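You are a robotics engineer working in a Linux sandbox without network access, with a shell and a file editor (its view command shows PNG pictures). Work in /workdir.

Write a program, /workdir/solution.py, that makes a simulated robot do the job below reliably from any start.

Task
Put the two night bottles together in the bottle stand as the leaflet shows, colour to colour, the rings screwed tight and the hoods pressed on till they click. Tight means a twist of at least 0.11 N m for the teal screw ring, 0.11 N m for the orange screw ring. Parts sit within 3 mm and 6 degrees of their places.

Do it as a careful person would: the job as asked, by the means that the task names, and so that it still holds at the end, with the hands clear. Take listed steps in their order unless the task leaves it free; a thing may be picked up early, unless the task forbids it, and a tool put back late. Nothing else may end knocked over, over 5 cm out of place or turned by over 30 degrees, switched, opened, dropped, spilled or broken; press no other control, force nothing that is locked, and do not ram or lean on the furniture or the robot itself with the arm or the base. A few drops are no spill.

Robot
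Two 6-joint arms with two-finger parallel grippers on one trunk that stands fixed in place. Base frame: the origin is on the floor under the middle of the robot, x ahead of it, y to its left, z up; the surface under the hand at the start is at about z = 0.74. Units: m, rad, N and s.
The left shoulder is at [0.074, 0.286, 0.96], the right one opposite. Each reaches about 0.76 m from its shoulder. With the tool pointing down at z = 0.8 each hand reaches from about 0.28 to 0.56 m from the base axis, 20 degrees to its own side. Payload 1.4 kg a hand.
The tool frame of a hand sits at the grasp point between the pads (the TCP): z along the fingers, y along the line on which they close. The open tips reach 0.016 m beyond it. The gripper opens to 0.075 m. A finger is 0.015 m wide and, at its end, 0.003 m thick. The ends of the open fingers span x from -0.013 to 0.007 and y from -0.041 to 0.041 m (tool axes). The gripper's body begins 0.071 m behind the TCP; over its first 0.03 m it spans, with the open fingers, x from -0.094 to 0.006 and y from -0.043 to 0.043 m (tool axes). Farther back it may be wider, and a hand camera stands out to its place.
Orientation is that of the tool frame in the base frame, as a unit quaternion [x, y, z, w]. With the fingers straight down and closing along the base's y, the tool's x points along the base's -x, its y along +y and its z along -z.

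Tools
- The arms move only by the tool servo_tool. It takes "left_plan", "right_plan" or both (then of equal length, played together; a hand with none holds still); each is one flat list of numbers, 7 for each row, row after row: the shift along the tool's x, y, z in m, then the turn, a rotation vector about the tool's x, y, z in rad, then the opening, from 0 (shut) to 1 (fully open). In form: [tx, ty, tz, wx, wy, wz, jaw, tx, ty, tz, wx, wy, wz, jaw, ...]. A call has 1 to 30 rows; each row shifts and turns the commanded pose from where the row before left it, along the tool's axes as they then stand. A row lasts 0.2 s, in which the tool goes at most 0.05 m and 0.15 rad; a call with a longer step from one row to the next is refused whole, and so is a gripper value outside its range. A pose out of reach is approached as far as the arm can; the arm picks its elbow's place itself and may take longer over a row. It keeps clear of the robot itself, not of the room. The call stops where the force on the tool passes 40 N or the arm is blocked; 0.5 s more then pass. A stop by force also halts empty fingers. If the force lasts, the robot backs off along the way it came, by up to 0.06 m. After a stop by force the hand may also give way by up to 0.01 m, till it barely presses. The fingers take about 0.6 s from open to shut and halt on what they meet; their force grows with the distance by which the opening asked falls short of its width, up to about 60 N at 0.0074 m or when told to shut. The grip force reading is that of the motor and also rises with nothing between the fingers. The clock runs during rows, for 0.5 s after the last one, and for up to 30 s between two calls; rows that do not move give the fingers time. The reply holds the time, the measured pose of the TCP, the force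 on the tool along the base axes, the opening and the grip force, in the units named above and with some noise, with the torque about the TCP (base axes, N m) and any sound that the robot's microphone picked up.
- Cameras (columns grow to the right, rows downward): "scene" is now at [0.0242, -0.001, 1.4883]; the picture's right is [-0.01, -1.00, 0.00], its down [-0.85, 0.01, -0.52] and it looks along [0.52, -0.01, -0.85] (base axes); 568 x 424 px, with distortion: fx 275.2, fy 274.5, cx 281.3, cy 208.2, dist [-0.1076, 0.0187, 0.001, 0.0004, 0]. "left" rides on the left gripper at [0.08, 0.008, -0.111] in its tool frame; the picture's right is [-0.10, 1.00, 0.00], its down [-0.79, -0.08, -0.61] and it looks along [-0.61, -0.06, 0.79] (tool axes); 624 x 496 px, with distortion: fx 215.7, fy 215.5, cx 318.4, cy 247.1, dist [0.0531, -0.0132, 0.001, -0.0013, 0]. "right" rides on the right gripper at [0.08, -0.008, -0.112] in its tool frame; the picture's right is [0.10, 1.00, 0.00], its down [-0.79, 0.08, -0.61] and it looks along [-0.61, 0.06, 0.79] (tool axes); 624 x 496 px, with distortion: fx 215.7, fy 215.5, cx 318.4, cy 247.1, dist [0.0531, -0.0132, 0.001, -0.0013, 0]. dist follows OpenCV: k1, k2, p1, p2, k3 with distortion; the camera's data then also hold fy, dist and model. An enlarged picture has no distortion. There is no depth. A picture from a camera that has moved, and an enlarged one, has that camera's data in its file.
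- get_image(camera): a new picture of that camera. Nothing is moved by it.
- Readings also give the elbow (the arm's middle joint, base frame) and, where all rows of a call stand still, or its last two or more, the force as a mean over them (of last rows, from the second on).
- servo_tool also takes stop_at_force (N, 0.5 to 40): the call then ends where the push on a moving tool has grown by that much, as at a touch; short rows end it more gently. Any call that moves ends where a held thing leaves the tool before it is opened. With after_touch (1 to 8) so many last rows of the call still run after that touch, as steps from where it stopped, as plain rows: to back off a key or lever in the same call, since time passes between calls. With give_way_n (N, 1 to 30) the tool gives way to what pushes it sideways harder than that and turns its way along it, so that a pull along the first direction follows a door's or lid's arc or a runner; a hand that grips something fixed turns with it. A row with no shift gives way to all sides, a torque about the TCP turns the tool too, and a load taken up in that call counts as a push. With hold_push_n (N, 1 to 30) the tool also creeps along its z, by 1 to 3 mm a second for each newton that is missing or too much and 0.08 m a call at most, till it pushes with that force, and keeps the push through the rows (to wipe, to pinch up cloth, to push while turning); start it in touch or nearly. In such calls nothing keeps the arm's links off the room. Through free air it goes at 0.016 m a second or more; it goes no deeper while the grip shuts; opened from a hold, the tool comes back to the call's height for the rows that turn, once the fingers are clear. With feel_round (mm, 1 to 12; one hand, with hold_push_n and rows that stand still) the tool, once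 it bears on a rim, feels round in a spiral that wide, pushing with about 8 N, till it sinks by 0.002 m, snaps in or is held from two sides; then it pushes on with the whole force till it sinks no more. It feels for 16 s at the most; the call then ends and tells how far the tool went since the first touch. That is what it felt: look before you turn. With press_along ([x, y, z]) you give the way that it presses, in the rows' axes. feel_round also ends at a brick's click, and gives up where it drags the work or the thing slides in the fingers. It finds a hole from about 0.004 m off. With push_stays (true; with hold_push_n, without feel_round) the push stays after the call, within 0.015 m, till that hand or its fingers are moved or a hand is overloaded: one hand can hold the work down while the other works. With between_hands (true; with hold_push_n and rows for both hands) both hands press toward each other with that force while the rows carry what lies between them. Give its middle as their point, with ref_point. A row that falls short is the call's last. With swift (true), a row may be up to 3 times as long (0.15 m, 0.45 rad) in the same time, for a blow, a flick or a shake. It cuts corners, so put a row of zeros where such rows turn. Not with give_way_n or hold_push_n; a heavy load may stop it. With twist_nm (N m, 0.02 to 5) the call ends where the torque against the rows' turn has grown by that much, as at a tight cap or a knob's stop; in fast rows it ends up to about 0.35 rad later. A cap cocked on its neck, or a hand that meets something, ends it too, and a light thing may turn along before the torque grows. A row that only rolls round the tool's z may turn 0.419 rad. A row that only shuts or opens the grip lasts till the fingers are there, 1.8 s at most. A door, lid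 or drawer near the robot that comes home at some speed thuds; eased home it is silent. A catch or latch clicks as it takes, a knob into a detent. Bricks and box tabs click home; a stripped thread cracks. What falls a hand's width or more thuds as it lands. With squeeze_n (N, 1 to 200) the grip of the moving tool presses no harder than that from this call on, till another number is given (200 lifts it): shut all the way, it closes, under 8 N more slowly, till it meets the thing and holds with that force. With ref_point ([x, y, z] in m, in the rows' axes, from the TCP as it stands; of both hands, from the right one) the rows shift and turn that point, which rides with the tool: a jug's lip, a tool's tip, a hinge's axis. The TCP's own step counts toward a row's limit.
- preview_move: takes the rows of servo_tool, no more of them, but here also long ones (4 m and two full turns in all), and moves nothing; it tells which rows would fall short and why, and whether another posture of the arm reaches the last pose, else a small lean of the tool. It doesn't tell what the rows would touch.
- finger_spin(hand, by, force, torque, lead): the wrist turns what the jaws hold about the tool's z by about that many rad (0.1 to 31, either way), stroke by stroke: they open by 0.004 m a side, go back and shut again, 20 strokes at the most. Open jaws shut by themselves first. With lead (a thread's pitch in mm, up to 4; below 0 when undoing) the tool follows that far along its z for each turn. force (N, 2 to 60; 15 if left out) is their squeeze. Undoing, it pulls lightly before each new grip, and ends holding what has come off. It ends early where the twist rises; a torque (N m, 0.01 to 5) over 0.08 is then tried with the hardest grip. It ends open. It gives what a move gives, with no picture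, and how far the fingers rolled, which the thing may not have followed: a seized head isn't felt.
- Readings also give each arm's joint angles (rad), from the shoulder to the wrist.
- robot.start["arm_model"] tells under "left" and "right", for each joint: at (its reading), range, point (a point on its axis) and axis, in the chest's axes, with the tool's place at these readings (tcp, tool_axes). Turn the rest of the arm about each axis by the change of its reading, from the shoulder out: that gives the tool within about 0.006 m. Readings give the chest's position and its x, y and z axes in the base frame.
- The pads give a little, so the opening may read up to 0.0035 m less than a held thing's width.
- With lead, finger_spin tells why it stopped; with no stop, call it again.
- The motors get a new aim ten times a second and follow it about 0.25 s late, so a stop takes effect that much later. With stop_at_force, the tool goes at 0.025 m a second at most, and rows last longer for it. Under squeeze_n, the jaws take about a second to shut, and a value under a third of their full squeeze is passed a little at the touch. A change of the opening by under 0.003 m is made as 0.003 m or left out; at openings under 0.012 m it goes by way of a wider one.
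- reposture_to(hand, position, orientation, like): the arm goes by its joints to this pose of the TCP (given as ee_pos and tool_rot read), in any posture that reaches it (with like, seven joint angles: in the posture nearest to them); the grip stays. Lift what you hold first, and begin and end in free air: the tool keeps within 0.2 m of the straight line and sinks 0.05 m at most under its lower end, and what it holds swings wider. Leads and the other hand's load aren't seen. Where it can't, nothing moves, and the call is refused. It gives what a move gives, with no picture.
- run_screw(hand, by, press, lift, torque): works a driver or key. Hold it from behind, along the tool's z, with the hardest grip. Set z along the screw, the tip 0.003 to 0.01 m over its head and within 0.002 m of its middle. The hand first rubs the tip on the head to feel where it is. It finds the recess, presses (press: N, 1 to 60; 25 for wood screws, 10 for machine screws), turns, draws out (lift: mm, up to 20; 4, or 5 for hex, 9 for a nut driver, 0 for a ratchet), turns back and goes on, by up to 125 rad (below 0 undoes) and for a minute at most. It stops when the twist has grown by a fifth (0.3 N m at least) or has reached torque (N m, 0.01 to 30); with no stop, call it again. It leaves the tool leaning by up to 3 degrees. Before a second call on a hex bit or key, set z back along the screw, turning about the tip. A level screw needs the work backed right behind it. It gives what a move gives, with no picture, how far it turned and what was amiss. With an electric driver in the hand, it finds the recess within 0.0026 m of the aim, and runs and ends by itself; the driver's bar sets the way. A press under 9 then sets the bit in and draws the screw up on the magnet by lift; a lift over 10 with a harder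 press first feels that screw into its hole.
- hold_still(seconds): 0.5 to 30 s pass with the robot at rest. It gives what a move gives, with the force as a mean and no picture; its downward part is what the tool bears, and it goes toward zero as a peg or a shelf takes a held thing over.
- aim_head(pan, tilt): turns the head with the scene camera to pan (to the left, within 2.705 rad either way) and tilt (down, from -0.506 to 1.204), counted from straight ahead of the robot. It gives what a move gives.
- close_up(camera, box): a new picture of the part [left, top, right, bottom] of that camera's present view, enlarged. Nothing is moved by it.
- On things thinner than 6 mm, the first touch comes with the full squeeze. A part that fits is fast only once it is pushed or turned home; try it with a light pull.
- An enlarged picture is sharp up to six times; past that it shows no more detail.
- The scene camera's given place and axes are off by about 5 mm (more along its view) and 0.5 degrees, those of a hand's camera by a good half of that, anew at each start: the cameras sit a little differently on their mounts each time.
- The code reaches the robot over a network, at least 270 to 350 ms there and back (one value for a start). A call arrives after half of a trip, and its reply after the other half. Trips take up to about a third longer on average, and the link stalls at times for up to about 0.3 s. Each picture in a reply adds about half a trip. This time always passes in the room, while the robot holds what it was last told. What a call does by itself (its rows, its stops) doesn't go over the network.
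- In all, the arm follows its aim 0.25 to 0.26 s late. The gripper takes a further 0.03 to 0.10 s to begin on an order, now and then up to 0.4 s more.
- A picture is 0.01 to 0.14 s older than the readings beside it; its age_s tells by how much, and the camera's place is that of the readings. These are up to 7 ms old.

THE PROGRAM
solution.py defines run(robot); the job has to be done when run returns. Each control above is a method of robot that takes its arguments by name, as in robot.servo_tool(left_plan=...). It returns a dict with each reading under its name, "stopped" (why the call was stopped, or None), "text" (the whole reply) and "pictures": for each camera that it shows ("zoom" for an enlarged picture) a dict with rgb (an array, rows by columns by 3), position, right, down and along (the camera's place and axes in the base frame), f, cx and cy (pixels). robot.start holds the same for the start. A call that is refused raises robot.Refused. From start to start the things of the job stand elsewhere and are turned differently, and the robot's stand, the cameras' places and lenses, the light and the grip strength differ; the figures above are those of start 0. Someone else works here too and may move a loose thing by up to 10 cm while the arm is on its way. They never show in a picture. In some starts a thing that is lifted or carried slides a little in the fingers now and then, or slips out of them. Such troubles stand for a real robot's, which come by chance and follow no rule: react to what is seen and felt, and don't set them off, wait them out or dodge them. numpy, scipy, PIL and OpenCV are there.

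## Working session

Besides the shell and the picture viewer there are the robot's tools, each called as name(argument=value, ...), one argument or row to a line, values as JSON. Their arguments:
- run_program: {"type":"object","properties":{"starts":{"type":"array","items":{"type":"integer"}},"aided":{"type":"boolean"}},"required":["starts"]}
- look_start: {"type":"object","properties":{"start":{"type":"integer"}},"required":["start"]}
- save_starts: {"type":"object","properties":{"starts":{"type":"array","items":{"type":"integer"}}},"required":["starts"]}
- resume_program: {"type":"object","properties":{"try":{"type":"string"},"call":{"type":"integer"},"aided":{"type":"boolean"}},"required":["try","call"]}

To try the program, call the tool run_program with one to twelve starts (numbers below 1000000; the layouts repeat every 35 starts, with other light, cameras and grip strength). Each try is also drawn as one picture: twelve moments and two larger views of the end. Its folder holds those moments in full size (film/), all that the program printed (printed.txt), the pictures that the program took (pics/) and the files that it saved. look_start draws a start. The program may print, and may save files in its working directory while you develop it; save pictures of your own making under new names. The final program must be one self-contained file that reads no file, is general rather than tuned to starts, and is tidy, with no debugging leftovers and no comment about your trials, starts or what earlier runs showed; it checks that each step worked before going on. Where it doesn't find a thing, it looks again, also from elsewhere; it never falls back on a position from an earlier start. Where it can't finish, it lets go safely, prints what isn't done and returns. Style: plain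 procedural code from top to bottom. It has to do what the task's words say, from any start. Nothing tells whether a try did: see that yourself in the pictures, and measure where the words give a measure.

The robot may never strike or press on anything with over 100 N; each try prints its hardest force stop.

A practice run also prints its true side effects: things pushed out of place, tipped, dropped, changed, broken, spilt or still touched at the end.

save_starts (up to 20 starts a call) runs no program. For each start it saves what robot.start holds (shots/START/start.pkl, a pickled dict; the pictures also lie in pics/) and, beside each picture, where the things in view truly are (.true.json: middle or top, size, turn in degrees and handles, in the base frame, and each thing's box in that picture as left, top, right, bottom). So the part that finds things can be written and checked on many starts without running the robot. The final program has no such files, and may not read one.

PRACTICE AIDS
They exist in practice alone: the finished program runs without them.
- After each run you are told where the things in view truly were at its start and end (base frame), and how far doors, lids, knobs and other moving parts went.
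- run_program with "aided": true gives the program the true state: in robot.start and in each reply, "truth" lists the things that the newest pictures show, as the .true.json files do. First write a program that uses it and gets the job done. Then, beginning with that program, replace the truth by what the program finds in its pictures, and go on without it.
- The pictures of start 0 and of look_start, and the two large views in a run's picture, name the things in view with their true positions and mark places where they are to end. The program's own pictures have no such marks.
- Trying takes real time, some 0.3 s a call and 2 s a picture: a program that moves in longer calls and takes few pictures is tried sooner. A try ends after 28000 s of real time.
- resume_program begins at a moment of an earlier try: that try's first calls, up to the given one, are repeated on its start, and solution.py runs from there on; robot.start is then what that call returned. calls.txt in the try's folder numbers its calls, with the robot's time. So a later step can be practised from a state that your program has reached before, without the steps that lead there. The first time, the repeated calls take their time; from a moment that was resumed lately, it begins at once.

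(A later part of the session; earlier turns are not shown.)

```bash
cd /workdir && sed -n 1,400p solution.py
```

```text
"""Assemble two baby bottles in their stand: bottles, vent tubes, teats, screw rings, hoods.

Every part is a solid of revolution, found by fitting its outline in the pictures. One Kalman
filter holds the parts' poses together with the errors of the cameras and of the arms' readings.
"""
from contextlib import suppress
from functools import cache
from itertools import product
from types import SimpleNamespace

import cv2
import numpy as np
from scipy.spatial import ConvexHull
from scipy.spatial.transform import Rotation

# ---------------------------------------------------------------- dimensions

TABLE = 0.74
TABLE_AREA = (0.18, 0.85), (-0.62, 0.62)
LEAFLET = (0.15, 0.42, 0.26)        # how far it leans back, its width, its height
UP = np.array([0.0, 0.0, 1.0])
SIDE = {"left": 1, "right": -1}
OTHER = {"left": "right", "right": "left"}
COLOURS = ("teal", "orange")

# Profiles of the parts: (radius, height) in mm, from the foot outwards and up.
PROFILES = {
    "socket": [(28, 12), (33.2, 12), (33.2, 36), (30.8, 36), (28, 33), (28, 12)],
    "bottle": [(0, 0), (25, 0), (27.5, 3), (27.5, 75), (20.5, 85), (20.5, 100), (0, 100)],
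    "tube": [(0, 0), (3.3, 0), (5.8, 5), (5.8, 60.5), (16, 60.5), (17.6, 66.5), (21, 66.5), (21, 68.5),
             (11.2, 68.5), (11.2, 77.5), (10, 79), (0, 79)],
    "teat": [(0, 0), (21, 0), (21, 2.5), (15.8, 2.5), (15.4, 16), (12, 21.5), (5, 27), (4.3, 30),
             (5.5, 34), (4.5, 37), (2.5, 38), (0, 38)],
    "ring": [(22.5, 0), (28.5, 0), (28.5, 3.7), (25.3, 3.7), (24.2, 17), (17, 17), (17, 14),
             (22.5, 14), (22.5, 0)],
    "hood": [(0, 0), (29, 0), (29, 7), (28.3, 7.5), (27.3, 30), (24.6, 40), (22, 47), (17.4, 52),
             (12, 54), (0, 54)],
    "sleeve": [(7, 8), (10.6, 8), (10.6, 74), (7, 74), (7, 8)],
}
# The plates under the two sockets and the two sleeves: length, width, thickness, corner radius.
PLATES = {"socket": (0.21, 0.104, 0.012, 0.02), "sleeve": (0.124, 0.06, 0.008, 0.016)}
SOCKETS_APART = 0.112
# How far a part that is not upright can be tilted when it is at rest (degrees).
TILTS = {"bottle": (90, 180), "tube": (76, 67, 136, 180), "teat": (116, 180), "ring": (180,), "hood": (92, 109, 180)}
PROPPED = 20                        # the tilt of a part that has one side on the edge of a plate
CLEAR_ABOVE = {"bottle": 80}        # the glass neck's rim is too faint beside its thread to be of use
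PRINTED_LINES = {"bottle": [(27.5, 19), (27.5, 57), (27.5, 70)]}

# The grips: the fingertips' height over the part's foot, its width there, the squeeze in N, and the
# angles between the tool and the part's axis that the part's shape allows.
FROM_ABOVE = np.radians([-30, -15, 0, 10, 20, 28, 36, 43, 48, 51, 58, 68, 78, 90])
ALL_ROUND = np.r_[np.radians([-90, -75, -60, -45]), FROM_ABOVE]
FROM_BELOW = np.radians([-150, -135, -120, -105, 55, 70, 85, 100, 115, 130, 145])
GRIPS = {"bottle": (0.055, 0.055, 25, ALL_ROUND), "tube": (0.0728, 0.0224, 15, FROM_ABOVE),
         "teat": (0.005, 0.0316, 7, FROM_ABOVE), "ring": (0.0078, 0.0503, 15, FROM_ABOVE),
         "hood": (0.014, 0.056, 18, ALL_ROUND), "ring's flange": (-0.006, 0.056, 40, FROM_ABOVE),
         "bottle's foot": (0.025, 0.055, 25, np.kron([1, -1], np.radians([105, 120, 135, 150]))),
         "hood's side": (0.008, 0.057, 18, np.kron([1, -1], np.radians([100, 110, 120]))),
         "hood's mouth": (0.01, 0.057, 18, np.kron([1, -1], np.radians([130, 140, 150, 165, 180]))),
         "teat's rim": (-0.003, 0.042, 7, np.kron([1, -1], np.radians([105, 115, 125, 135]))),
         "teat's foot": (0.004, 0.042, 7, np.kron([1, -1], np.radians([145, 155, 165]))),
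         "ring's rim": (0.003, 0.056, 20, np.radians([-150, -135, -130, 160, 180])),
         "tube's stem": (0.026, 0.0116, 15, np.r_[np.radians([-75, -60, -52, -45, -38]), FROM_BELOW]),
         "tube's neck": (0.04, 0.0116, 15, np.radians([-135, -120, -105, -90, -75, 115, 130, 145])),
         "tube's end": (0.008, 0.0116, 15, np.r_[np.radians([-90, -45, -38, -30, 30, 37, 45]), FROM_BELOW])}
# These are good for moving a part, not for fitting it.
SPARE_GRIPS = {"bottle": ("bottle's foot",), "tube": ("tube's stem", "tube's neck", "tube's end"),
               "teat": ("teat's rim", "teat's foot"), "ring": ("ring's rim",), "hood": ("hood's side", "hood's mouth")}
# Tilts (degrees) at which a part can be left on the table, each with the ways of letting it go for that:
# at what tilt, and how high over the table.
RELEASES = {"bottle": {0: [(0, 0)], 90: [(90, 0)]}, "tube": {76: [(76, 0), (92, 0)]},
            "teat": {0: [(0, 0), (35, 0), (46, 0)], 116: [(116, 0)]},
            "ring": {0: [(0, 0), (45, 0), (60, 0.052), (55, 0.07)]},
            "hood": {0: [(0, 0), (25, 0)], 92: [(92, 0)], 109: [(109, 0)]}}
SOFT = ("bottle", "teat", "hood")
# Where a part goes, in the leaflet's order: onto what, its foot's height over that one's foot, how far
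# it reaches over what is there, and how much of that way is a close fit.
SEATS = {"bottle": ("socket", 0.012, 0.024, 0.024), "tube": ("bottle", 0.0335, 0.0665, 0.007),
         "teat": ("bottle", 0.102, 0.011, 0.011), "ring": ("bottle", 0.0955, 0.045, 0.01),
         "hood": ("bottle", 0.095, 0.045, 0.014)}
SITS_RIGHT = np.array([0.003, 0.0025, 0.08])    # how far a part may be off its seat: aside, upwards, and in tilt
THREAD_PITCH, TIGHT_HEIGHT = 0.004, 0.091
MOST_ATTEMPTS = 10                  # at any one part

# The arm: link lengths (m), joint ranges (rad), and the hand camera's place in the tool frame.
UPPER_ARM, FOREARM, FOREARM_BEND = 0.264, np.hypot(0.245, 0.06), np.arctan2(0.06, 0.245)
WRIST_LINK, WRIST_TO_TCP = 0.074, np.array([0.044, 0.0, 0.1663])
JOINT_LOW = np.array([-2.58, -1.536, 0.035, -1.536, 0.035, -2.059])
JOINT_HIGH = np.array([1.3, 2.059, 3.054, 1.536, 3.107, 2.059])     # the first keeps the arm off the head's mast
JOINT_STIFFNESS = np.array([300, 460, 370, 16, 10, 10])     # N m per rad
OPEN = 0.075

# The gripper as convex pieces, each a list of slabs (z, x from, x to, y from, y to) in mm.
# A finger's y counts outwards from its pad.
FINGER_PIECES = [[(16, -5, 6.5, 0, 2.7), (-12, -30, 6.5, 0, 7.7)],
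                 [(-12, -30, 6.5, 0, 7.7), (-36, -58, 7, 0, 18)],
                 [(-36, -58, 7, 0, 18), (-45, -94, 7, 0, 25), (-66, -94, 7, 0, 28)]]
BODY_PIECES = [[(-57, -94, 6, -44, 44), (-102, -94, 6, -44, 44)],
               [(-102, -74, -14, -30, 30), (-200, -74, -14, -30, 30)],
               [(-105, -15, 80, -12, 12), (-125, -15, 80, -12, 12)],
               [(-98, 92, 97, -26, 26), (-116, 68, 111, -26, 26), (-142, 68, 78, -26, 26)]]
# A finger's outline as the hand's camera sees it.
FINGER_OUTLINE = np.array([(-29.8, 0.8, -12.3), (-14.4, -0.1, 4.8), (-4.6, 0, 15.6), (5.5, 0, 15.5),
                           (6.1, 2.7, 16.1), (6.3, 7.6, -11.9), (6.6, 15.4, -31.4)]) / 1000

S = SimpleNamespace()      # everything that the program knows during one run


# ---------------------------------------------------------------- rotations and kinematics

def unit(v):
    return v / (np.linalg.norm(v, axis=-1, keepdims=True) + 1e-12)


def rot(vector):
    return cv2.Rodrigues(np.asarray(vector, float))[0]


def rotvec(R):
    return Rotation.from_matrix(R).as_rotvec()


def turn_onto(a, b):
    """The smallest rotation that takes direction a to direction b."""
    axis = np.cross(a, b)
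    return rot(unit(axis) * np.arctan2(np.linalg.norm(axis), a @ b))


def about(point, R=np.eye(3)):
    """Maps a shift and a turn about point, in the axes R, to a twist about the base origin."""
    M = np.kron(np.eye(2), R)
    M[:3, 3:] = np.cross(point, R.T).T
    return M


def tool_axes(azimuth, lean):
    """Tool orientation with level jaws, the fingers leaning from straight down towards azimuth."""
    azimuth, lean = np.broadcast_arrays(np.asarray(azimuth, float), np.asarray(lean, float))
    ca, sa, cl, sl = np.cos(azimuth), np.sin(azimuth), np.cos(lean), np.sin(lean)
    return np.stack([np.stack([-ca * cl, -sa * cl, -sl], -1), np.stack([-sa, ca, 0 * ca], -1),
                     np.stack([ca * sl, sa * sl, -cl], -1)], -1)


def shoulder(hand):
    return np.array([0.06, 0.3 * SIDE[hand], 0.96])


def solve_arm(hand, p, R):
    """Joint angles for tool poses (any leading shape), and the length that the arm has to spare."""
    side, z = SIDE[hand], R[..., 2]
    wrist = p - R @ WRIST_TO_TCP - shoulder(hand)
    yaw = np.arctan2(wrist[..., 1], wrist[..., 0])
    out = np.stack([np.cos(yaw), np.sin(yaw), 0 * yaw], -1)
    pitch = np.arctan2((z * out).sum(-1), z[..., 2]) % (2 * np.pi)
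    u = np.hypot(wrist[..., 0], wrist[..., 1]) - 0.02 - WRIST_LINK * np.sin(pitch)
    v = wrist[..., 2] - WRIST_LINK * np.cos(pitch)
    span = np.hypot(u, v)
    bend = np.arccos(np.clip((span ** 2 - UPPER_ARM ** 2 - FOREARM ** 2) / (2 * UPPER_ARM * FOREARM), -1, 1))
    lift = np.arctan2(u, v) - np.arctan2(FOREARM * np.sin(bend), UPPER_ARM + FOREARM * np.cos(bend))
    elbow = bend + FOREARM_BEND
    swing = np.pi / 2 + side * np.arcsin(np.clip((z * np.cross(UP, out)).sum(-1), -1, 1))
    zero = np.cos(pitch)[..., None] * out - np.sin(pitch)[..., None] * UP
    roll = -side * np.arctan2((R[..., 0] * np.cross(z, zero)).sum(-1), (R[..., 0] * zero).sum(-1))
    return np.stack([-side * yaw, lift, elbow, pitch - lift - elbow, swing, roll], -1), UPPER_ARM + FOREARM - span


def arm_frames(hand, q):
    """A point on each joint's axis, the axes, and the tool pose for joint angles q."""
    side = SIDE[hand]
    out = np.array([np.cos(q[0]), -side * np.sin(q[0]), 0.0])
    across = np.cross(UP, out)
    pitch = q[1] + q[2] + q[3]
    upper, fore, link, zero = (np.sin(a) * out + np.cos(a) * UP
                               for a in (q[1], q[1] + q[2] - FOREARM_BEND, pitch, pitch + np.pi / 2))
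    points = np.cumsum([shoulder(hand), 0.02 * out, UPPER_ARM * upper, FOREARM * fore,
                        WRIST_LINK * link, np.zeros(3)], axis=0)
    z = np.sin(q[4]) * link - side * np.cos(q[4]) * across
    x = np.cos(q[5]) * zero - side * np.sin(q[5]) * np.cross(z, zero)
    R = np.stack([x, np.cross(z, x), z], -1)
    axes = np.array([-side * UP, across, across, across, -side * zero, -side * z])
    return points, axes, points[5] + R @ WRIST_TO_TCP, R


def slab_corners(slabs):
    return np.array([(x, y, z) for z, x0, x1, y0, y1 in slabs for x in (x0, x1) for y in (y0, y1)]) / 1000


@cache
def gripper_faces(opening):
    """Face equations of the gripper's convex pieces in the tool frame."""
    pieces = [slab_corners(slabs) for slabs in BODY_PIECES]
    pieces += [(slab_corners(slabs) + [0, opening / 2, 0]) * [1, side, 1]
               for slabs in FINGER_PIECES for side in (1, -1)]
    return [ConvexHull(piece).equations for piece in pieces]


# ---------------------------------------------------------------- pictures

def make_view(camera, picture):
    """A picture with its camera model, as read, and its colour gradients."""
    u, _, vt = np.linalg.svd(np.stack([picture["right"], picture["down"], picture["along"]], -1))
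    rgb = cv2.GaussianBlur(picture["rgb"].astype(np.float32), (0, 0), 0.8)
    red, green, blue = np.moveaxis(rgb / np.float32(0.8 * np.median(rgb[::4, ::4]) + 40), -1, 0)
    opponent = np.dstack([(red + green + blue) * 0.23, (red - green) * 1.3, (red + green) / 2 - blue])
    return SimpleNamespace(
        camera=camera, read=(np.array(picture["position"], float), u @ vt), rgb=rgb,
        f=np.array([picture["f"], picture.get("fy", picture["f"])]), c=np.array([picture["cx"], picture["cy"]]),
        dist=np.array(picture.get("dist", np.zeros(5))), size=np.array(rgb.shape[1::-1]),
        gx=cv2.Sobel(opponent, cv2.CV_32F, 1, 0, scale=0.125), gy=cv2.Sobel(opponent, cv2.CV_32F, 0, 1, scale=0.125))


def project(view, X):
    Y = (X - view.p) @ view.R
    depth = np.maximum(Y[..., 2], 1e-3)
    x, y = Y[..., 0] / depth, Y[..., 1] / depth
    k1, k2, p1, p2, k3 = view.dist
    r2 = np.minimum(x * x + y * y, 4.0)
    k = 1 + r2 * (k1 + r2 * (k2 + r2 * k3))
    return np.stack([x * k + 2 * p1 * x * y + p2 * (r2 + 2 * x * x),
                     y * k + p1 * (r2 + 2 * y * y) + 2 * p2 * x * y], -1) * view.f + view.c


def in_picture(view, X, border=4):
    uv = project(view, X)
    return (unit(X - view.p) @ view.R[:, 2] > 0.5) & np.all((uv > border) & (uv < view.size - 1 - border), -1)


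def sample(image, uv):
    """Image values at pixels uv, an array of shape (rows, columns, 2)."""
    uv = uv.astype(np.float32)
    return cv2.remap(image, uv[..., 0], uv[..., 1], cv2.INTER_LINEAR)


def edge_strength(view, uv, normal):
    gradient = sample(view.gx, uv) * normal[..., :1] + sample(view.gy, uv) * normal[..., 1:]
    return np.sqrt(np.einsum("...i,...i", gradient, gradient))


def nearest_edges(view, uv, normal, reach):
    """For each outline point: how far along its normal the likeliest edge lies, and how clear it is."""
    steps = np.arange(-np.ceil(2.5 * reach + 1), np.ceil(2.5 * reach + 1) + 0.1, 0.5)
    g = edge_strength(view, uv[:, None] + normal[:, None] * steps[:, None], normal[:, None])
    peak = (g[:, 1:-1] >= g[:, :-2]) & (g[:, 1:-1] > g[:, 2:])
    score = peak * np.minimum(g[:, 1:-1], 0.06) * np.exp(-0.5 * (steps[1:-1] / reach) ** 2)
    best = score.argmax(1) + 1
    mass = np.exp(-0.5 * (steps - steps[best][:, None]) ** 2) * g ** 2
    clear = np.clip((g[np.arange(len(g)), best] - 0.008) / 0.025, 0, 1) * (score.max(1) > 0)
    return (mass * steps).sum(1) / (mass.sum(1) + 1e-12), clear


# ---------------------------------------------------------------- outlines of the parts

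def make_shape(kind):
    corners = np.array(PROFILES[kind], float) / 1000
    sides = np.diff(corners, axis=0)
    solid = np.zeros((440, 160), np.uint8)          # the cross-section, at 0.25 mm a cell
    cv2.fillPoly(solid, [np.round(corners * 64000).astype(np.int32)], 1, shift=4)
    skin = [(r * np.cos(a), r * np.sin(a), h) for corner, side in zip(corners, sides)
            for r, h in np.linspace(corner, corner + side, int(np.linalg.norm(side) / 0.002) + 1, endpoint=False)
            for a in np.linspace(0, 2 * np.pi, int(np.pi * r / 0.001) + 1, endpoint=False)]
    padded = np.pad(solid, ((160, 160), (0, 160)))
    outside, inside = (cv2.distanceTransform(cells, cv2.DIST_L2, 5)[::4, ::4] / 4000 for cells in (1 - padded, padded))
    return SimpleNamespace(distance=outside - inside,
                           corners=corners, sides=sides, skin=np.array(skin), normals=unit(sides[:, ::-1] * [1, -1]),
                           solid=cv2.erode(solid, np.ones((3, 3), np.uint8)) > 0,
                           lines=np.array(PRINTED_LINES.get(kind, [])) / 1000, clear=CLEAR_ABOVE.get(kind, 999) / 1000,
                           radius=corners[:, 0].max(), height=corners[:, 1].max())


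SHAPES = {kind: make_shape(kind) for kind in PROFILES}


def hidden_by(shape, points, eye):
    """Which points the shape hides from the eye; all in the shape's frame."""
    way, length = unit(eye - points), np.linalg.norm(eye - points, axis=-1)
    to_middle = UP * shape.height / 2 - points
    along = (to_middle * way).sum(-1)
    bound = np.hypot(shape.radius, shape.height / 2)
    near = (np.linalg.norm(np.cross(to_middle, way), axis=-1) < bound) & (along > -bound)
    steps = np.maximum(along[near, None] - bound, 0) + np.arange(0.0012, 2 * bound, 0.0012)
    Y = (points[near, None] + way[near, None] * steps[..., None]) * 4000
    r, h = (np.hypot(Y[..., 0], Y[..., 1]) + 0.8).astype(int), np.round(Y[..., 2]).astype(int)
    hidden = np.zeros(len(points), bool)
    inside = shape.solid[np.clip(h, 0, 439), np.minimum(r, 159)] & (h >= 0)
    hidden[near] = (inside & (steps < length[near, None])).any(1)
    return hidden


def outline(shape, eye, step):
    """Points and tangents of the silhouette and the creases that the eye sees, in the shape's frame."""
    distance, bearing = np.hypot(eye[0], eye[1]) + 1e-9, np.arctan2(eye[1], eye[0])
    rows = []                                       # radius, height, angle, tangent (out, round, up)
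    for i, ((r, h), side, normal) in enumerate(zip(shape.corners, shape.sides, shape.normals)):
        length = np.linalg.norm(side)
        if abs(normal[0]) > 1e-3 and length > 0.0012:
            cosine = (r - normal[1] * (eye[2] - h) / normal[0]) / distance
            count = max(1, int(length / step))
            if abs(cosine) < 1:
                rows += [(r + side[0] * t, h + side[1] * t, sign * np.arccos(cosine), side[0], 0, side[1])
                         for t in (np.arange(count) + 0.5) / count for sign in (1, -1)]
        if r > 0 and h < shape.clear:
            before = shape.normals[i - 1]
            angles = np.linspace(0, 2 * np.pi, max(8, int(2 * np.pi * r / step)), endpoint=False)
            a, b = (n[0] * (distance * np.cos(angles) - r) + n[1] * (eye[2] - h) > 0 for n in (before, normal))
            convex = before[0] * normal[1] > before[1] * normal[0]
            shown = ((a != b) & convex) | (a & b & (before @ normal < 0.75))
            rows += [(r, h, angle, 0, 1, 0) for angle in angles[shown]]
    rows += [(r, h, angle, 0, 1, 0) for r, h in shape.lines for angle in np.arange(-1.2, 1.2, step / r)]
    rows = np.array(rows)
    out = np.stack([np.cos(rows[:, 2] + bearing), np.sin(rows[:, 2] + bearing), np.zeros(len(rows))], -1)
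    points = rows[:, :1] * out + rows[:, 1:2] * UP
    tangents = unit(rows[:, 3:4] * out + rows[:, 4:5] * np.cross(UP, out) + rows[:, 5:] * UP)
    seen = ~hidden_by(shape, points, eye)
    return points[seen], tangents[seen]


def hidden_by_parts(points, eye, skip):
    """Which points the known parts, but for those in skip, hide from the eye."""
    hidden = np.zeros(len(points), bool)
    for name, part in S.parts.items():
        if name not in skip and located(name) and not hidden.all():
            p, R, _ = frame(name)
            hidden[~hidden] = hidden_by(SHAPES[part.kind], (points[~hidden] - p) @ R, (eye - p) @ R)
    return hidden


def hidden_by_gripper(p, R, opening, points, eye, own_camera):
    """Which points a gripper at pose p, R hides from the eye."""
    start, end, margin = (points - p) @ R, (eye - p) @ R, 0.0015 if own_camera else 0.006
    hidden = np.zeros(len(points), bool)
    faces = gripper_faces(round(opening, 3))
    for piece in faces[:2] + faces[4:] if own_camera else faces:
        a, b = (at @ piece[:, :3].T + piece[:, 3] - margin for at in (start, end))
        t = a / (a - b + 1e-12)
        hidden |= np.where(a > b, t, 0).max(1) < np.minimum(np.where(a < b, t, 1).min(1), 1)
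    return hidden


def hidden_by_arm(hand, points, eye, own_camera):
    """Which points a hand, or its arm, hides from the eye."""
    hidden = hidden_by_gripper(*frame(hand)[:2], S.reply[hand + "_opening"], points, eye, own_camera)
    if not own_camera:
        way = unit(eye - points)
        for ball in arm_balls(hand, S.arms[hand].joints):
            hidden |= (np.linalg.norm(np.cross(ball - points, way), axis=1) < 0.055) & \
                      (np.linalg.norm(ball - eye) < np.linalg.norm(points - eye, axis=1))
    return hidden


def arm_balls(hand, q):
    """Centres of balls of about 5 cm radius that cover the arm from the shoulder to the wrist."""
    points, axes, _, _ = arm_frames(hand, q)
    return np.vstack([np.linspace(points[1], points[2], 6), np.linspace(points[2], points[3], 6)[1:],
                      (points[3] + points[4]) / 2, points[4] + 0.04 * SIDE[hand] * axes[4]])


def squash(name):
    """How the jaws deform a soft part that they hold."""
    part = S.parts[name]
    if not (part.known and part.parent in SIDE and part.kind in SOFT):
        return np.eye(3)
    across = frame(part.parent)[1][:, 1]
    share = np.clip((S.reply[part.parent + "_opening"] + 0.0004) / GRIPS[part.kind][1], 0.6, 1)
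    return np.eye(3) - (1 - share) * np.outer(across, across)


def visible_outline(view, name, p, R):
    """The outline of a part at pose p, R, without what other things hide, and the share that is left."""
    shape = SHAPES[S.parts[name].kind]
    step = np.clip(4 * np.linalg.norm(p - view.p) / view.f[0], 0.0015, 0.004)
    M = squash(name) @ R
    points, tangents = outline(shape, np.linalg.solve(M, view.p - p), step)
    points, tangents = p + points @ M.T, tangents @ M.T
    seen = in_picture(view, points)
    seen[seen] = ~hidden_by_parts(points[seen], view.p, [name])
    for hand in SIDE:
        if seen.any():
            seen[seen] = ~hidden_by_arm(hand, points[seen], view.p, hand == view.camera)
    return points[seen], tangents[seen], seen.mean()


def outline_in_picture(view, points, tangents):
    """Pixels, edge normals, and each pixel's movement per twist of the points about the base origin."""
    uv = project(view, points)
    slope = np.stack([project(view, points + 1e-5 * axis) - uv for axis in np.eye(3)], -1) / 1e-5
    along = unit(np.einsum("nij,nj->ni", slope, tangents))
    return uv, along[:, ::-1] * [1, -1], np.concatenate([slope, np.cross(points[:, None], slope)], -1)


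def best_shift(view, uv, normal, spread):
    """The shift of an outline, of covariance spread in pixels, that lays it best on the picture's edges."""
    reach = np.minimum(3.5 * np.sqrt(np.diag(spread)) + 1.5, 90)
    step = 1.5 if reach.max() < 45 else 2.2
    grid = np.stack(np.meshgrid(*(np.arange(-(r // step), r // step + 1) * step for r in reach)), -1).reshape(-1, 2)
    cost = np.einsum("ni,ij,nj->n", grid, np.linalg.inv(spread + np.eye(2)), grid)
    grid, cost = grid[cost < 13], cost[cost < 13]
    every = max(1, len(uv) // 90)
    strength = edge_strength(view, uv[None, ::every] + grid[:, None], normal[None, ::every])
    return grid[np.argmax(np.minimum(strength / 0.05, 1).mean(1) - 0.004 * cost)]
```

```bash
cd /workdir && sed -n 400,900p solution.py
```

```text
def moved(twist, points, pivot):
    """Points after a twist about the base origin, applied as a true rotation about the pivot."""
    return pivot + twist[:3] + np.cross(twist[3:], pivot) + (points - pivot) @ rot(twist[3:]).T


def fit_outline(view, trace, pivot, spread):
    """Fits the outline trace(twist) to the picture, for a twist of prior covariance spread.

    Returns the twist, its information matrix and vector from the picture alone, and the share of
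    the outline that lies on edges."""
    twist = np.zeros(6)
    points, tangents = trace(twist)
    if len(points) < 12:
        return None
    uv, normal, motion = outline_in_picture(view, points, tangents)
    middle = motion.mean(0)
    in_pixels = middle @ spread @ middle.T
    twist = spread @ middle.T @ np.linalg.solve(in_pixels + 0.25 * np.eye(2), best_shift(view, uv, normal, in_pixels))
    rest = spread - spread @ middle.T @ np.linalg.solve(in_pixels + np.eye(2), middle @ spread)
    wide = np.clip(np.sqrt(np.einsum("nij,jk,nik->n", motion, rest, motion).max()), 1.5, 6)
    prior = np.linalg.inv(spread)
    for number, reach in enumerate(np.geomspace(wide, 1.0, 6)):
        if number in (0, 3):
            base = twist
            traced, tangents = trace(base)
            if len(traced) < 12:
                return None
        points = moved(twist - base, traced, pivot)
        uv, normal, motion = outline_in_picture(view, points, tangents)
        J = np.einsum("ni,nij->nj", normal, motion)
        offset, clear = nearest_edges(view, uv, normal, reach)
        target = offset + J @ twist
        for _ in range(4):
            weight = clear / (1 + ((target - J @ twist) / (0.7 * reach)) ** 2) ** 2 / max(1.0, reach / 1.5) ** 2
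            H, b = J.T @ (J * weight[:, None]), J.T @ (weight * target)
            twist = np.linalg.solve(H + prior, b)
    return SimpleNamespace(twist=twist, H=H, b=b, count=len(points), uv=uv,
                           quality=np.mean(clear * (np.abs(target - J @ twist) < 1.0)))


# ---------------------------------------------------------------- the filter

# Standard deviations of the errors (m, rad).
SCENE_ERROR = [0.004, 0.004, 0.006] + [0.007] * 3
MOUNT_ERROR = [0.002, 0.002, 0.004] + [0.004] * 3
ARM_ERROR = [0.012, 0.012, 0.012, 0.012, 0.012, 0.05] + [0.01] * 3 + [0.003] * 3 + [0.02] * 3 + [0.003] * 3
POSTURE_ERROR = np.array([0.003] * 3 + [0.015] * 3)
# The share of its outline that must lie on edges for a part with faint creases to count as seen.
LEAST_QUALITY = {"teat": 0.3, "bottle": 0.35, "hood": 0.35, "tube": 0.4}


def add_state(name, deviations, mean=0.0):
    """Gives the filter a block of unknowns, or starts an existing block anew."""
    if name not in S.block:
        S.block[name] = slice(len(S.x), len(S.x) + len(deviations))
        S.x, S.P = np.pad(S.x, (0, len(deviations))), np.pad(S.P, (0, len(deviations)))
    block = S.block[name]
    S.x[block], S.P[block], S.P[:, block] = mean, 0, 0
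    S.P[block, block] = np.diag(np.square(deviations))


def loosen(name, deviations):
    S.P[S.block[name], S.block[name]] += np.diag(np.square(deviations))


def put_part(name, parent, position, deviations, R=np.eye(3)):
    """Sets where a part's foot is believed to be, in the frame of its parent (None: the base)."""
    part = S.parts[name]
    part.parent, part.R, part.known = parent, R, True
    add_state(name, deviations, np.r_[position, 0, 0])


def located(name):
    """Whether the place of a part is known, and that of whatever it sits on."""
    return name not in S.parts or (S.parts[name].known and located(S.parts[name].parent))


def arm_error_basis(hand, p, R):
    """Shift and turn of the tool per unknown of the arm: joint offsets, sag, tool offset, base offset."""
    points, axes, _, _ = arm_frames(hand, solve_arm(hand, p, R)[0])
    joints = np.hstack([np.cross(axes, p - points), axes]).T
    masses = [(points[2] + points[3]) / 2, points[4]]
    sag = [np.cross(masses[0] - points[1], -UP) @ axes[1] + np.cross(masses[1] - points[1], -UP) @ axes[1],
           np.cross(masses[0] - points[2], -UP) @ axes[2] + np.cross(masses[1] - points[2], -UP) @ axes[2],
           np.cross((points[4] + p) / 2 - points[3], -UP) @ axes[3] * 4]
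    return np.hstack([joints, joints[:, 1:4] * sag, np.kron(np.eye(2), R), np.eye(6)[:, :3]])


def note_pose(hand, p, R):
    """Takes in a hand's pose as read. What was learnt about its last posture fades as it moves."""
    arm = S.arms[hand]
    joints = solve_arm(hand, p, R)[0]
    change = np.linalg.norm(p - arm.noted[0]) + 0.1 * np.linalg.norm(rotvec(R @ arm.noted[1].T))
    if change > 0.002:
        keep = np.exp(-change / 0.15)
        block = S.block[hand + " posture"]
        S.x[block] *= keep
        S.P[block] *= keep
        S.P[:, block] *= keep
        loosen(hand + " posture", POSTURE_ERROR * np.sqrt(1 - keep ** 2))
        arm.noted = p, R
    arm.read, arm.joints, arm.basis = (p, R), joints, arm_error_basis(hand, p, R)


def note_reply(reply):
    if "left_ee_pos" in reply:
        S.reply = reply
        for hand in SIDE:
            note_pose(hand, *read_pose(reply, hand))
    return reply


def read_pose(reply, hand):
    return np.array(reply[hand + "_ee_pos"], float), Rotation.from_quat(reply[hand + "_tool_rot"]).as_matrix()


def frame(name):
    """Best estimate of the pose of a hand or part, and its twist per change of the filter's state."""
    G = np.zeros((6, len(S.x)))
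    if name is None:
        return np.zeros(3), np.eye(3), G
    if name in SIDE:
        arm = S.arms[name]
        error = arm.basis @ S.x[S.block[name]] + S.x[S.block[name + " posture"]]
        p, R = arm.read[0] + error[:3], rot(error[3:]) @ arm.read[1]
        G[:, S.block[name + " posture"]] = about(p)
        G[:, S.block[name]] = about(p) @ arm.basis
        return p, R, G
    part, x = S.parts[name], S.x[S.block[name]]
    p, R, G = frame(part.parent)
    p, own = p + R @ x[:3], R @ part.R
    G[:, S.block[name]] = np.hstack([about(p, R)[:, :3], about(p, own)[:, 3:5]])
    return p, own @ rot([x[3], x[4], 0]), G


def middle_of(name):
    p, R, _ = frame(name)
    return p + R[:, 2] * SHAPES[S.parts[name].kind].height / 2


def aim(view):
    """Brings the view's camera pose up to date with the filter."""
    if view.camera in SIDE:
        p, R, view.G = frame(view.camera)
        p, R = p + R @ S.arms[view.camera].mount[0], R @ S.arms[view.camera].mount[1]
    else:
        (p, R), view.G = view.read, np.zeros((6, len(S.x)))
    block = S.block[view.camera + " camera"]
    view.p, view.R = p + R @ S.x[block][:3], R @ rot(S.x[block][3:])
    view.G[:, block] = about(view.p, R)
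    return view


def take_in(camera, picture):
    view = make_view(camera, picture)
    if camera in SIDE:
        offset, turn = S.arms[camera].mount
        R = view.read[1] @ turn.T
        note_pose(camera, view.read[0] - R @ offset, R)
    return aim(view)


def update(G, fit, slack):
    """Takes in a fit of the twist G @ state, which also holds an error of covariance slack."""
    gain = S.P @ G.T @ np.linalg.inv(np.eye(6) + fit.H @ (G @ S.P @ G.T + slack))
    S.x = S.x + gain @ fit.b
    S.P = S.P - gain @ fit.H @ G @ S.P
    S.P = (S.P + S.P.T) / 2


def fit_part(view, name):
    """Fits a part's outline near where the filter expects it; None if too little of it is in view."""
    aim(view)
    p, R, G = frame(name)
    G = G - view.G
    shape = SHAPES[S.parts[name].kind]
    middle = p + R[:, 2] * shape.height / 2
    if not in_picture(view, middle, -0.05 * view.f[0] / np.linalg.norm(middle - view.p)):
        return None
    distance = np.linalg.norm(middle - view.p)
    pixel = distance / view.f[0]
    rough = 2.0 if S.parts[name].kind in ("bottle", "hood") else 1.0
    M = about(middle, turn_onto(UP, unit(middle - view.p)))
    size_error = 0.003 + 0.25 * pixel / shape.radius
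    slack = M @ np.diag(np.square([0.0001 + 0.2 * pixel] * 2 + [distance * size_error] + [0.005 + size_error] * 3)) \
        @ M.T * rough
    shares = []

    def trace(twist):
        points, tangents, share = visible_outline(view, name, moved(twist, p, middle), rot(twist[3:]) @ R)
        shares.append(share)
        return points, tangents

    spread = G @ S.P @ G.T + slack
    fit = fit_outline(view, trace, middle, spread)
    if fit is None or shares[-1] < 0.15:
        return None
    fit.G, fit.slack, fit.share = G, slack, shares[-1]
    fit.surprise = fit.twist @ np.linalg.solve(spread, fit.twist)
    fit.good = fit.quality > LEAST_QUALITY.get(S.parts[name].kind, 0.45) and fit.surprise < 30
    return fit


def observe(view, names):
    """Fits these parts in the view, and takes in the fits that are good. Returns all fits by name."""
    fits = {}
    for name in names:
        fit = fit_part(view, name) if located(name) else None
        if fit is not None:
            fits[name] = fit
            if fit.good:
                update(fit.G, fit, fit.slack)
    return fits


def observe_fingers(view):
    """Finds the empty fingers in their hand's picture, which tells how the camera sits on its mount."""
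    hand = view.camera
    p, R, G = frame(hand)
    pieces = list(zip(FINGER_OUTLINE, FINGER_OUTLINE[1:], (12, 6, 6, 3, 14, 12)))
    points = np.vstack([np.linspace(a, b, 2 * count + 1)[1::2] for a, b, count in pieces])
    tangents = np.vstack([[unit(b - a)] * count for a, b, count in pieces])
    points += [0, S.reply[hand + "_opening"] / 2, 0]
    points, tangents = (np.vstack([v, v * [1, -1, 1]]) @ R.T for v in (points, tangents))
    seen = in_picture(aim(view), p + points)
    slack = about(p) @ np.diag(np.square([0.0002] * 3 + [0.003] * 3)) @ about(p).T
    G, fits = G - view.G, []
    for depth in np.arange(-0.012, 0.013, 0.003):
        shift = depth * unit(p - view.p)
        fit = fit_outline(view, lambda twist: (moved(twist, p + shift + points[seen], p), tangents[seen]), p,
                          G @ S.P @ G.T + slack)
        fit.b += fit.H[:, :3] @ shift
        fits.append(fit)
    best = max(fits, key=lambda fit: fit.quality)
    if best.quality > 0.8:
        update(G, best, slack)
    return best.quality > 0.8


def start_filter(reply):
    S.x, S.P, S.block, S.arms, S.parts = np.zeros(0), np.zeros((0, 0)), {}, {}, {}
    S.leaflet, S.clicks = None, 0
    add_state("scene camera", SCENE_ERROR)
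    for hand in SIDE:
        p, R = read_pose(reply, hand)
        position, axes = make_view(hand, reply["pictures"][hand]).read
        S.arms[hand] = SimpleNamespace(noted=(p, R), command=(p, R), jaw=1.0, push=0.0, astray=False,
                                       watching=False, mount=((position - p) @ R, R.T @ axes))
        add_state(hand, ARM_ERROR)
        add_state(hand + " posture", POSTURE_ERROR)
        add_state(hand + " camera", MOUNT_ERROR)
    for colour in COLOURS:
        for kind in PROFILES:
            S.parts[f"{colour} {kind}"] = SimpleNamespace(
                kind=kind, colour=colour, known=False, parent=None, grip=None, seated=False, clicked=False, done=False,
                attempts=0, doubts=0, put_downs=0)
            add_state(f"{colour} {kind}", [0.0] * 5)
    note_reply(reply)
    S.whole = {camera: take_in(camera, reply["pictures"][camera]) for camera in SIDE}


# ---------------------------------------------------------------- moving and looking

TOUCH = 7.0     # an upward force over this is more than the joints' friction


class Setback(Exception):
    """A step did not work; the text says what was seen or felt."""


def require(condition, text):
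    if not condition:
        raise Setback(text)


def call(tool, **arguments):
    reply = note_reply(getattr(S.robot, tool)(**arguments))
    sounds = " ".join(line for line in reply["text"].split("\n") if line.startswith("heard"))
    S.clicks += "snap" in sounds or "click" in sounds
    return reply


def reading_for(hand, p, R):
    """The pose that a hand must read for its tool to be truly at p, R."""
    now, turned, _ = frame(hand)
    keep = np.exp(-(np.linalg.norm(p - now) + 0.1 * np.linalg.norm(rotvec(R @ turned.T))) / 0.15)
    read = p, R
    for _ in range(2):
        error = arm_error_basis(hand, *read) @ S.x[S.block[hand]] + keep * S.x[S.block[hand + " posture"]]
        read = p - error[:3], rot(-error[3:]) @ R
    return read


def play(hand, poses, step=0.04, turn=0.13, rest=2, **options):
    """Leads the commanded pose through these poses, then rests. Returns the last reply."""
    arm = S.arms[hand]
    rows, (p, R) = [], arm.command
    for goal, axes in poses:
        swing = rotvec(R.T @ axes)
        count = int(max(1, np.ceil(np.linalg.norm(goal - p) / step), np.ceil(np.linalg.norm(swing) / turn)))
        rows += [[*((goal - p) @ R @ rot(swing * i / count) / count), *(swing / count), arm.jaw] for i in range(count)]
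        p, R = goal, axes
    rows += [[0.0] * 6 + [arm.jaw]] * rest
    for first in range(0, len(rows), 30):
        reply = call("servo_tool", **{hand + "_plan": np.ravel(rows[first:first + 30]).tolist()}, **options)
        if "out of reach" in reply["text"]:
            reply["stopped"] = "out of reach"
        if reply["stopped"]:
            (p, R), arm.push = arm.read, 0.0
            break
    arm.command = p, R
    arm.astray |= bool(reply["stopped"]) or "hold_push_n" in options
    return reply


def nudge(hand, shift, rotation=np.eye(3), **options):
    p, R = S.arms[hand].command
    return play(hand, [(p + shift, rotation @ R)], **options)


def set_jaws(hand, width, rest=2, **options):
    S.arms[hand].jaw = float(np.clip(width / OPEN, 0, 1))
    return play(hand, [], rest=rest, **options)


def upward_force(hand):
    return S.reply.get(hand + "_mean force", S.reply[hand + "_ft_force"])[2]


def slipped(hand):
    """Whether the jaws have shut further than the part that they should hold would let them."""
    name = held_by(hand)
    return name is not None and S.reply[hand + "_opening"] < 0.67 * GRIPS[S.parts[name].grip][1]


def check_move(hand, reply):
    require(not slipped(hand), f"the {held_by(hand)} slipped out of the {hand} hand")
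    require(reply["stopped"] in (None, "out of reach"), f"the {hand} hand {reply['stopped']}")


def travel(hand, p, R):
    """Moves a hand through free air. If its commanded pose is not known exactly, that is set anew first."""
    arm = S.arms[hand]
    arm.watching = False
    for _ in range(2):
        if arm.astray:
            arm.command, arm.astray = arm.read, False
            with suppress(S.robot.Refused):
                call("reposture_to", hand=hand, position=arm.read[0].tolist(), like=S.reply[hand + "_joint angles"],
                     orientation=Rotation.from_matrix(arm.read[1]).as_quat().tolist())
        check_move(hand, play(hand, plan_route(hand, p, R), rest=4))
        if np.linalg.norm(frame(hand)[0] - p) < 0.03:
            return
        arm.astray = True
    raise Setback(f"the {hand} hand does not get through")


def park(hand):
    """Takes a hand aside. If the other one stands by to watch, that one leaves first."""
    if S.arms[OTHER[hand]].watching:
        park(OTHER[hand])
    spot = np.array([0.25, 0.5 * SIDE[hand], 1.0])
    if np.linalg.norm(frame(hand)[0] - spot) > 0.04:
        travel(hand, spot, tool_axes(0, 0))


def offset_from(hand, goal, way):
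    """How far the tool stands off the pose goal() along way, and its miss across that."""
    miss = goal()[0] - frame(hand)[0]
    return -miss @ way, miss - (miss @ way) * way


def approach(hand, goal, way, end, stride, steer=0.8):
    """Goes against way in strides till the pose goal() is only end away. False if the tool meets something first.

    The joints' play makes the tool jump aside where it turns back, so the course is only corrected on the way down."""
    arm = S.arms[hand]
    for _ in range(20):
        gap, aside = offset_from(hand, goal, way)
        if gap < end + 0.0008:
            return True
        down = (gap - end) / np.ceil((gap - end) / stride)
        shift, turn = steer * aside - way * down, rot(steer * rotvec(goal()[1] @ frame(hand)[1].T))
        require(solve_arm(hand, arm.read[0] + shift, turn @ arm.read[1])[1] > 0.001, f"the {hand} arm is too short")
        check_move(hand, nudge(hand, shift, turn, rest=3, step=np.clip(down / 3, 0.002, 0.015)))
        require((arm.read[0] - arm.command[0]) @ way < 0.02, f"the {hand} hand is held up")
        if upward_force(hand) > TOUCH:
            break
    return False


def line_up(hand, goal, way, end, tolerance):
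    """Approaches till the pose goal() is only end away, and again from higher up if it is not met closely enough."""
    for again in range(4):
        if again:
            rise(hand, 0.012, way)
        free = approach(hand, goal, way, end, 0.004)
        gap, aside = offset_from(hand, goal, way)
        require(free or gap < end + 0.002, f"the {hand} hand meets something on its way down")
        if max(np.linalg.norm(aside), (end - gap) / 2) < tolerance * (1 + 0.4 * again):
            return
    raise Setback(f"the {hand} hand does not get to its place")


def braced(hand, p, R, force):
    """The pose to command for the tool to stay at p, R under an upward force, since the joints are soft."""
    points, axes, _, _ = arm_frames(hand, solve_arm(hand, p, R)[0])
    J = np.hstack([np.cross(axes, p - points), axes]).T
    give = J @ (J[2] * force / JOINT_STIFFNESS)
    return p - give[:3], rot(-give[3:]) @ R


def bear_down(hand, force):
    """Adds this much to the downward push, without pushing sideways."""
    p, R = S.arms[hand].read
    spot, axes = braced(hand, p, R, force)
    S.arms[hand].push += force
    return nudge(hand, spot - p, axes @ R.T, step=0.003, rest=3)


def unload(hand):
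    """Eases off until the tool no longer presses."""
    arm = S.arms[hand]
    for _ in range(6):
        force = upward_force(hand)
        if force < 4:
            break
        if arm.push > 1:
            bear_down(hand, -min(arm.push, force - 1))
        else:
            nudge(hand, UP * (force - 1) / 2500, step=0.003, rest=3)
    arm.push = 0.0
    if arm.astray:
        arm.command = arm.read[0], arm.command[1]


def rise(hand, height, way=UP):
    check_move(hand, nudge(hand, way * height, step=np.clip(height / 6, 0.004, 0.015), rest=2))


def whole_view(camera):
    S.whole[camera] = take_in(camera, S.robot.get_image(camera=camera)["pictures"][camera])
    return S.whole[camera]


def enlarged_view(camera, point, radius):
    """An enlarged picture of what lies within radius of the point."""
    whole = aim(S.whole[camera])
    half = radius * whole.f[1] / max((point - whole.p) @ whole.R[:, 2], 0.03)
    half = np.clip(half, whole.size[1] / 12, whole.size[1] / 2 - 1) * whole.size / whole.size[1]
    middle = np.clip(project(whole, point), half, whole.size - half)
    box = [int(v) for v in (*(middle - half), *(middle + half))]
    return take_in(camera, S.robot.close_up(camera=camera, box=box)["pictures"]["zoom"])


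# ---------------------------------------------------------------- searching the table

def ramp(x, low, high):
    return np.clip((x - low) / (high - low), 0, 1)


def table_grid(x, y, step):
    return np.stack(np.meshgrid(np.arange(*x, step), np.arange(*y, step), [TABLE], indexing="ij"), -1)[:, :, 0]


def material_maps(view):
    """How much each pixel looks like each material, judged against the colour of the table."""
    logs = np.log(view.rgb + 8)
    grid = table_grid((0.28, 0.72), (-0.55, 0.55), 0.01).reshape(-1, 3)
    grid = grid[in_picture(view, grid)]
    red, green, blue = np.moveaxis(logs - np.median(sample(logs, project(view, grid)[None])[0], axis=0), -1, 0)
    cold, bluish = ramp(green - red, 0.35, 0.5), ramp(blue - green, 0.4, 0.5)
    maps = {"blue": cold * bluish, "teal": cold * (1 - bluish), "orange": ramp(red - blue, 0.15, 0.3),
            "pale": ramp(blue - red, 0.12, 0.24) * (1 - cold) * ramp(green, 0.0, 0.2)}
    for colour in COLOURS:
        maps[f"{colour} glass"] = cv2.morphologyEx(maps["pale"] + maps[colour], cv2.MORPH_CLOSE, np.ones((4, 4)))
    return maps


def evidence(view, kind, colour=None):
    """Where the picture shows the material of a part, and where nothing else explains the picture."""
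    material = {"tube": "blue", "teat": "pale", "sleeve": "pale", "bottle": f"{colour} glass"}.get(kind, colour)
    free = view.free if material in ("blue", colour) else view.free * view.off_plates
    return view.maps[material] * free, free


def find_leaflet(view):
    """Finds the leaflet's lower edge, a long pale line on the table. Returns its middle and axes."""
    grid = table_grid((0.5, 1.0), (-0.65, 0.65), 0.004)
    pale = sample(material_maps(view)["pale"], project(view, grid))
    cells = np.stack(np.mgrid[-30:31, -62:63], -1) * 0.004
    found = []
    for yaw in np.radians(np.arange(-24, 25)):
        R = rot(UP * yaw)
        depth, across = np.moveaxis(np.abs(cells @ R[:2, :2] - [0.008, 0]), -1, 0)
        inner = (depth < 0.008) & (across < LEAFLET[1] / 2)
        outer = (depth < 0.024) & (across < LEAFLET[1] / 2 + 0.016) & ~inner & (cells @ R[:2, 0] < 0.016)
        score = cv2.filter2D(pale, -1, inner / inner.sum() - outer / outer.sum())[10:95]
        found.append((score.max(), grid[10:95].reshape(-1, 3)[score.argmax()], R))
```

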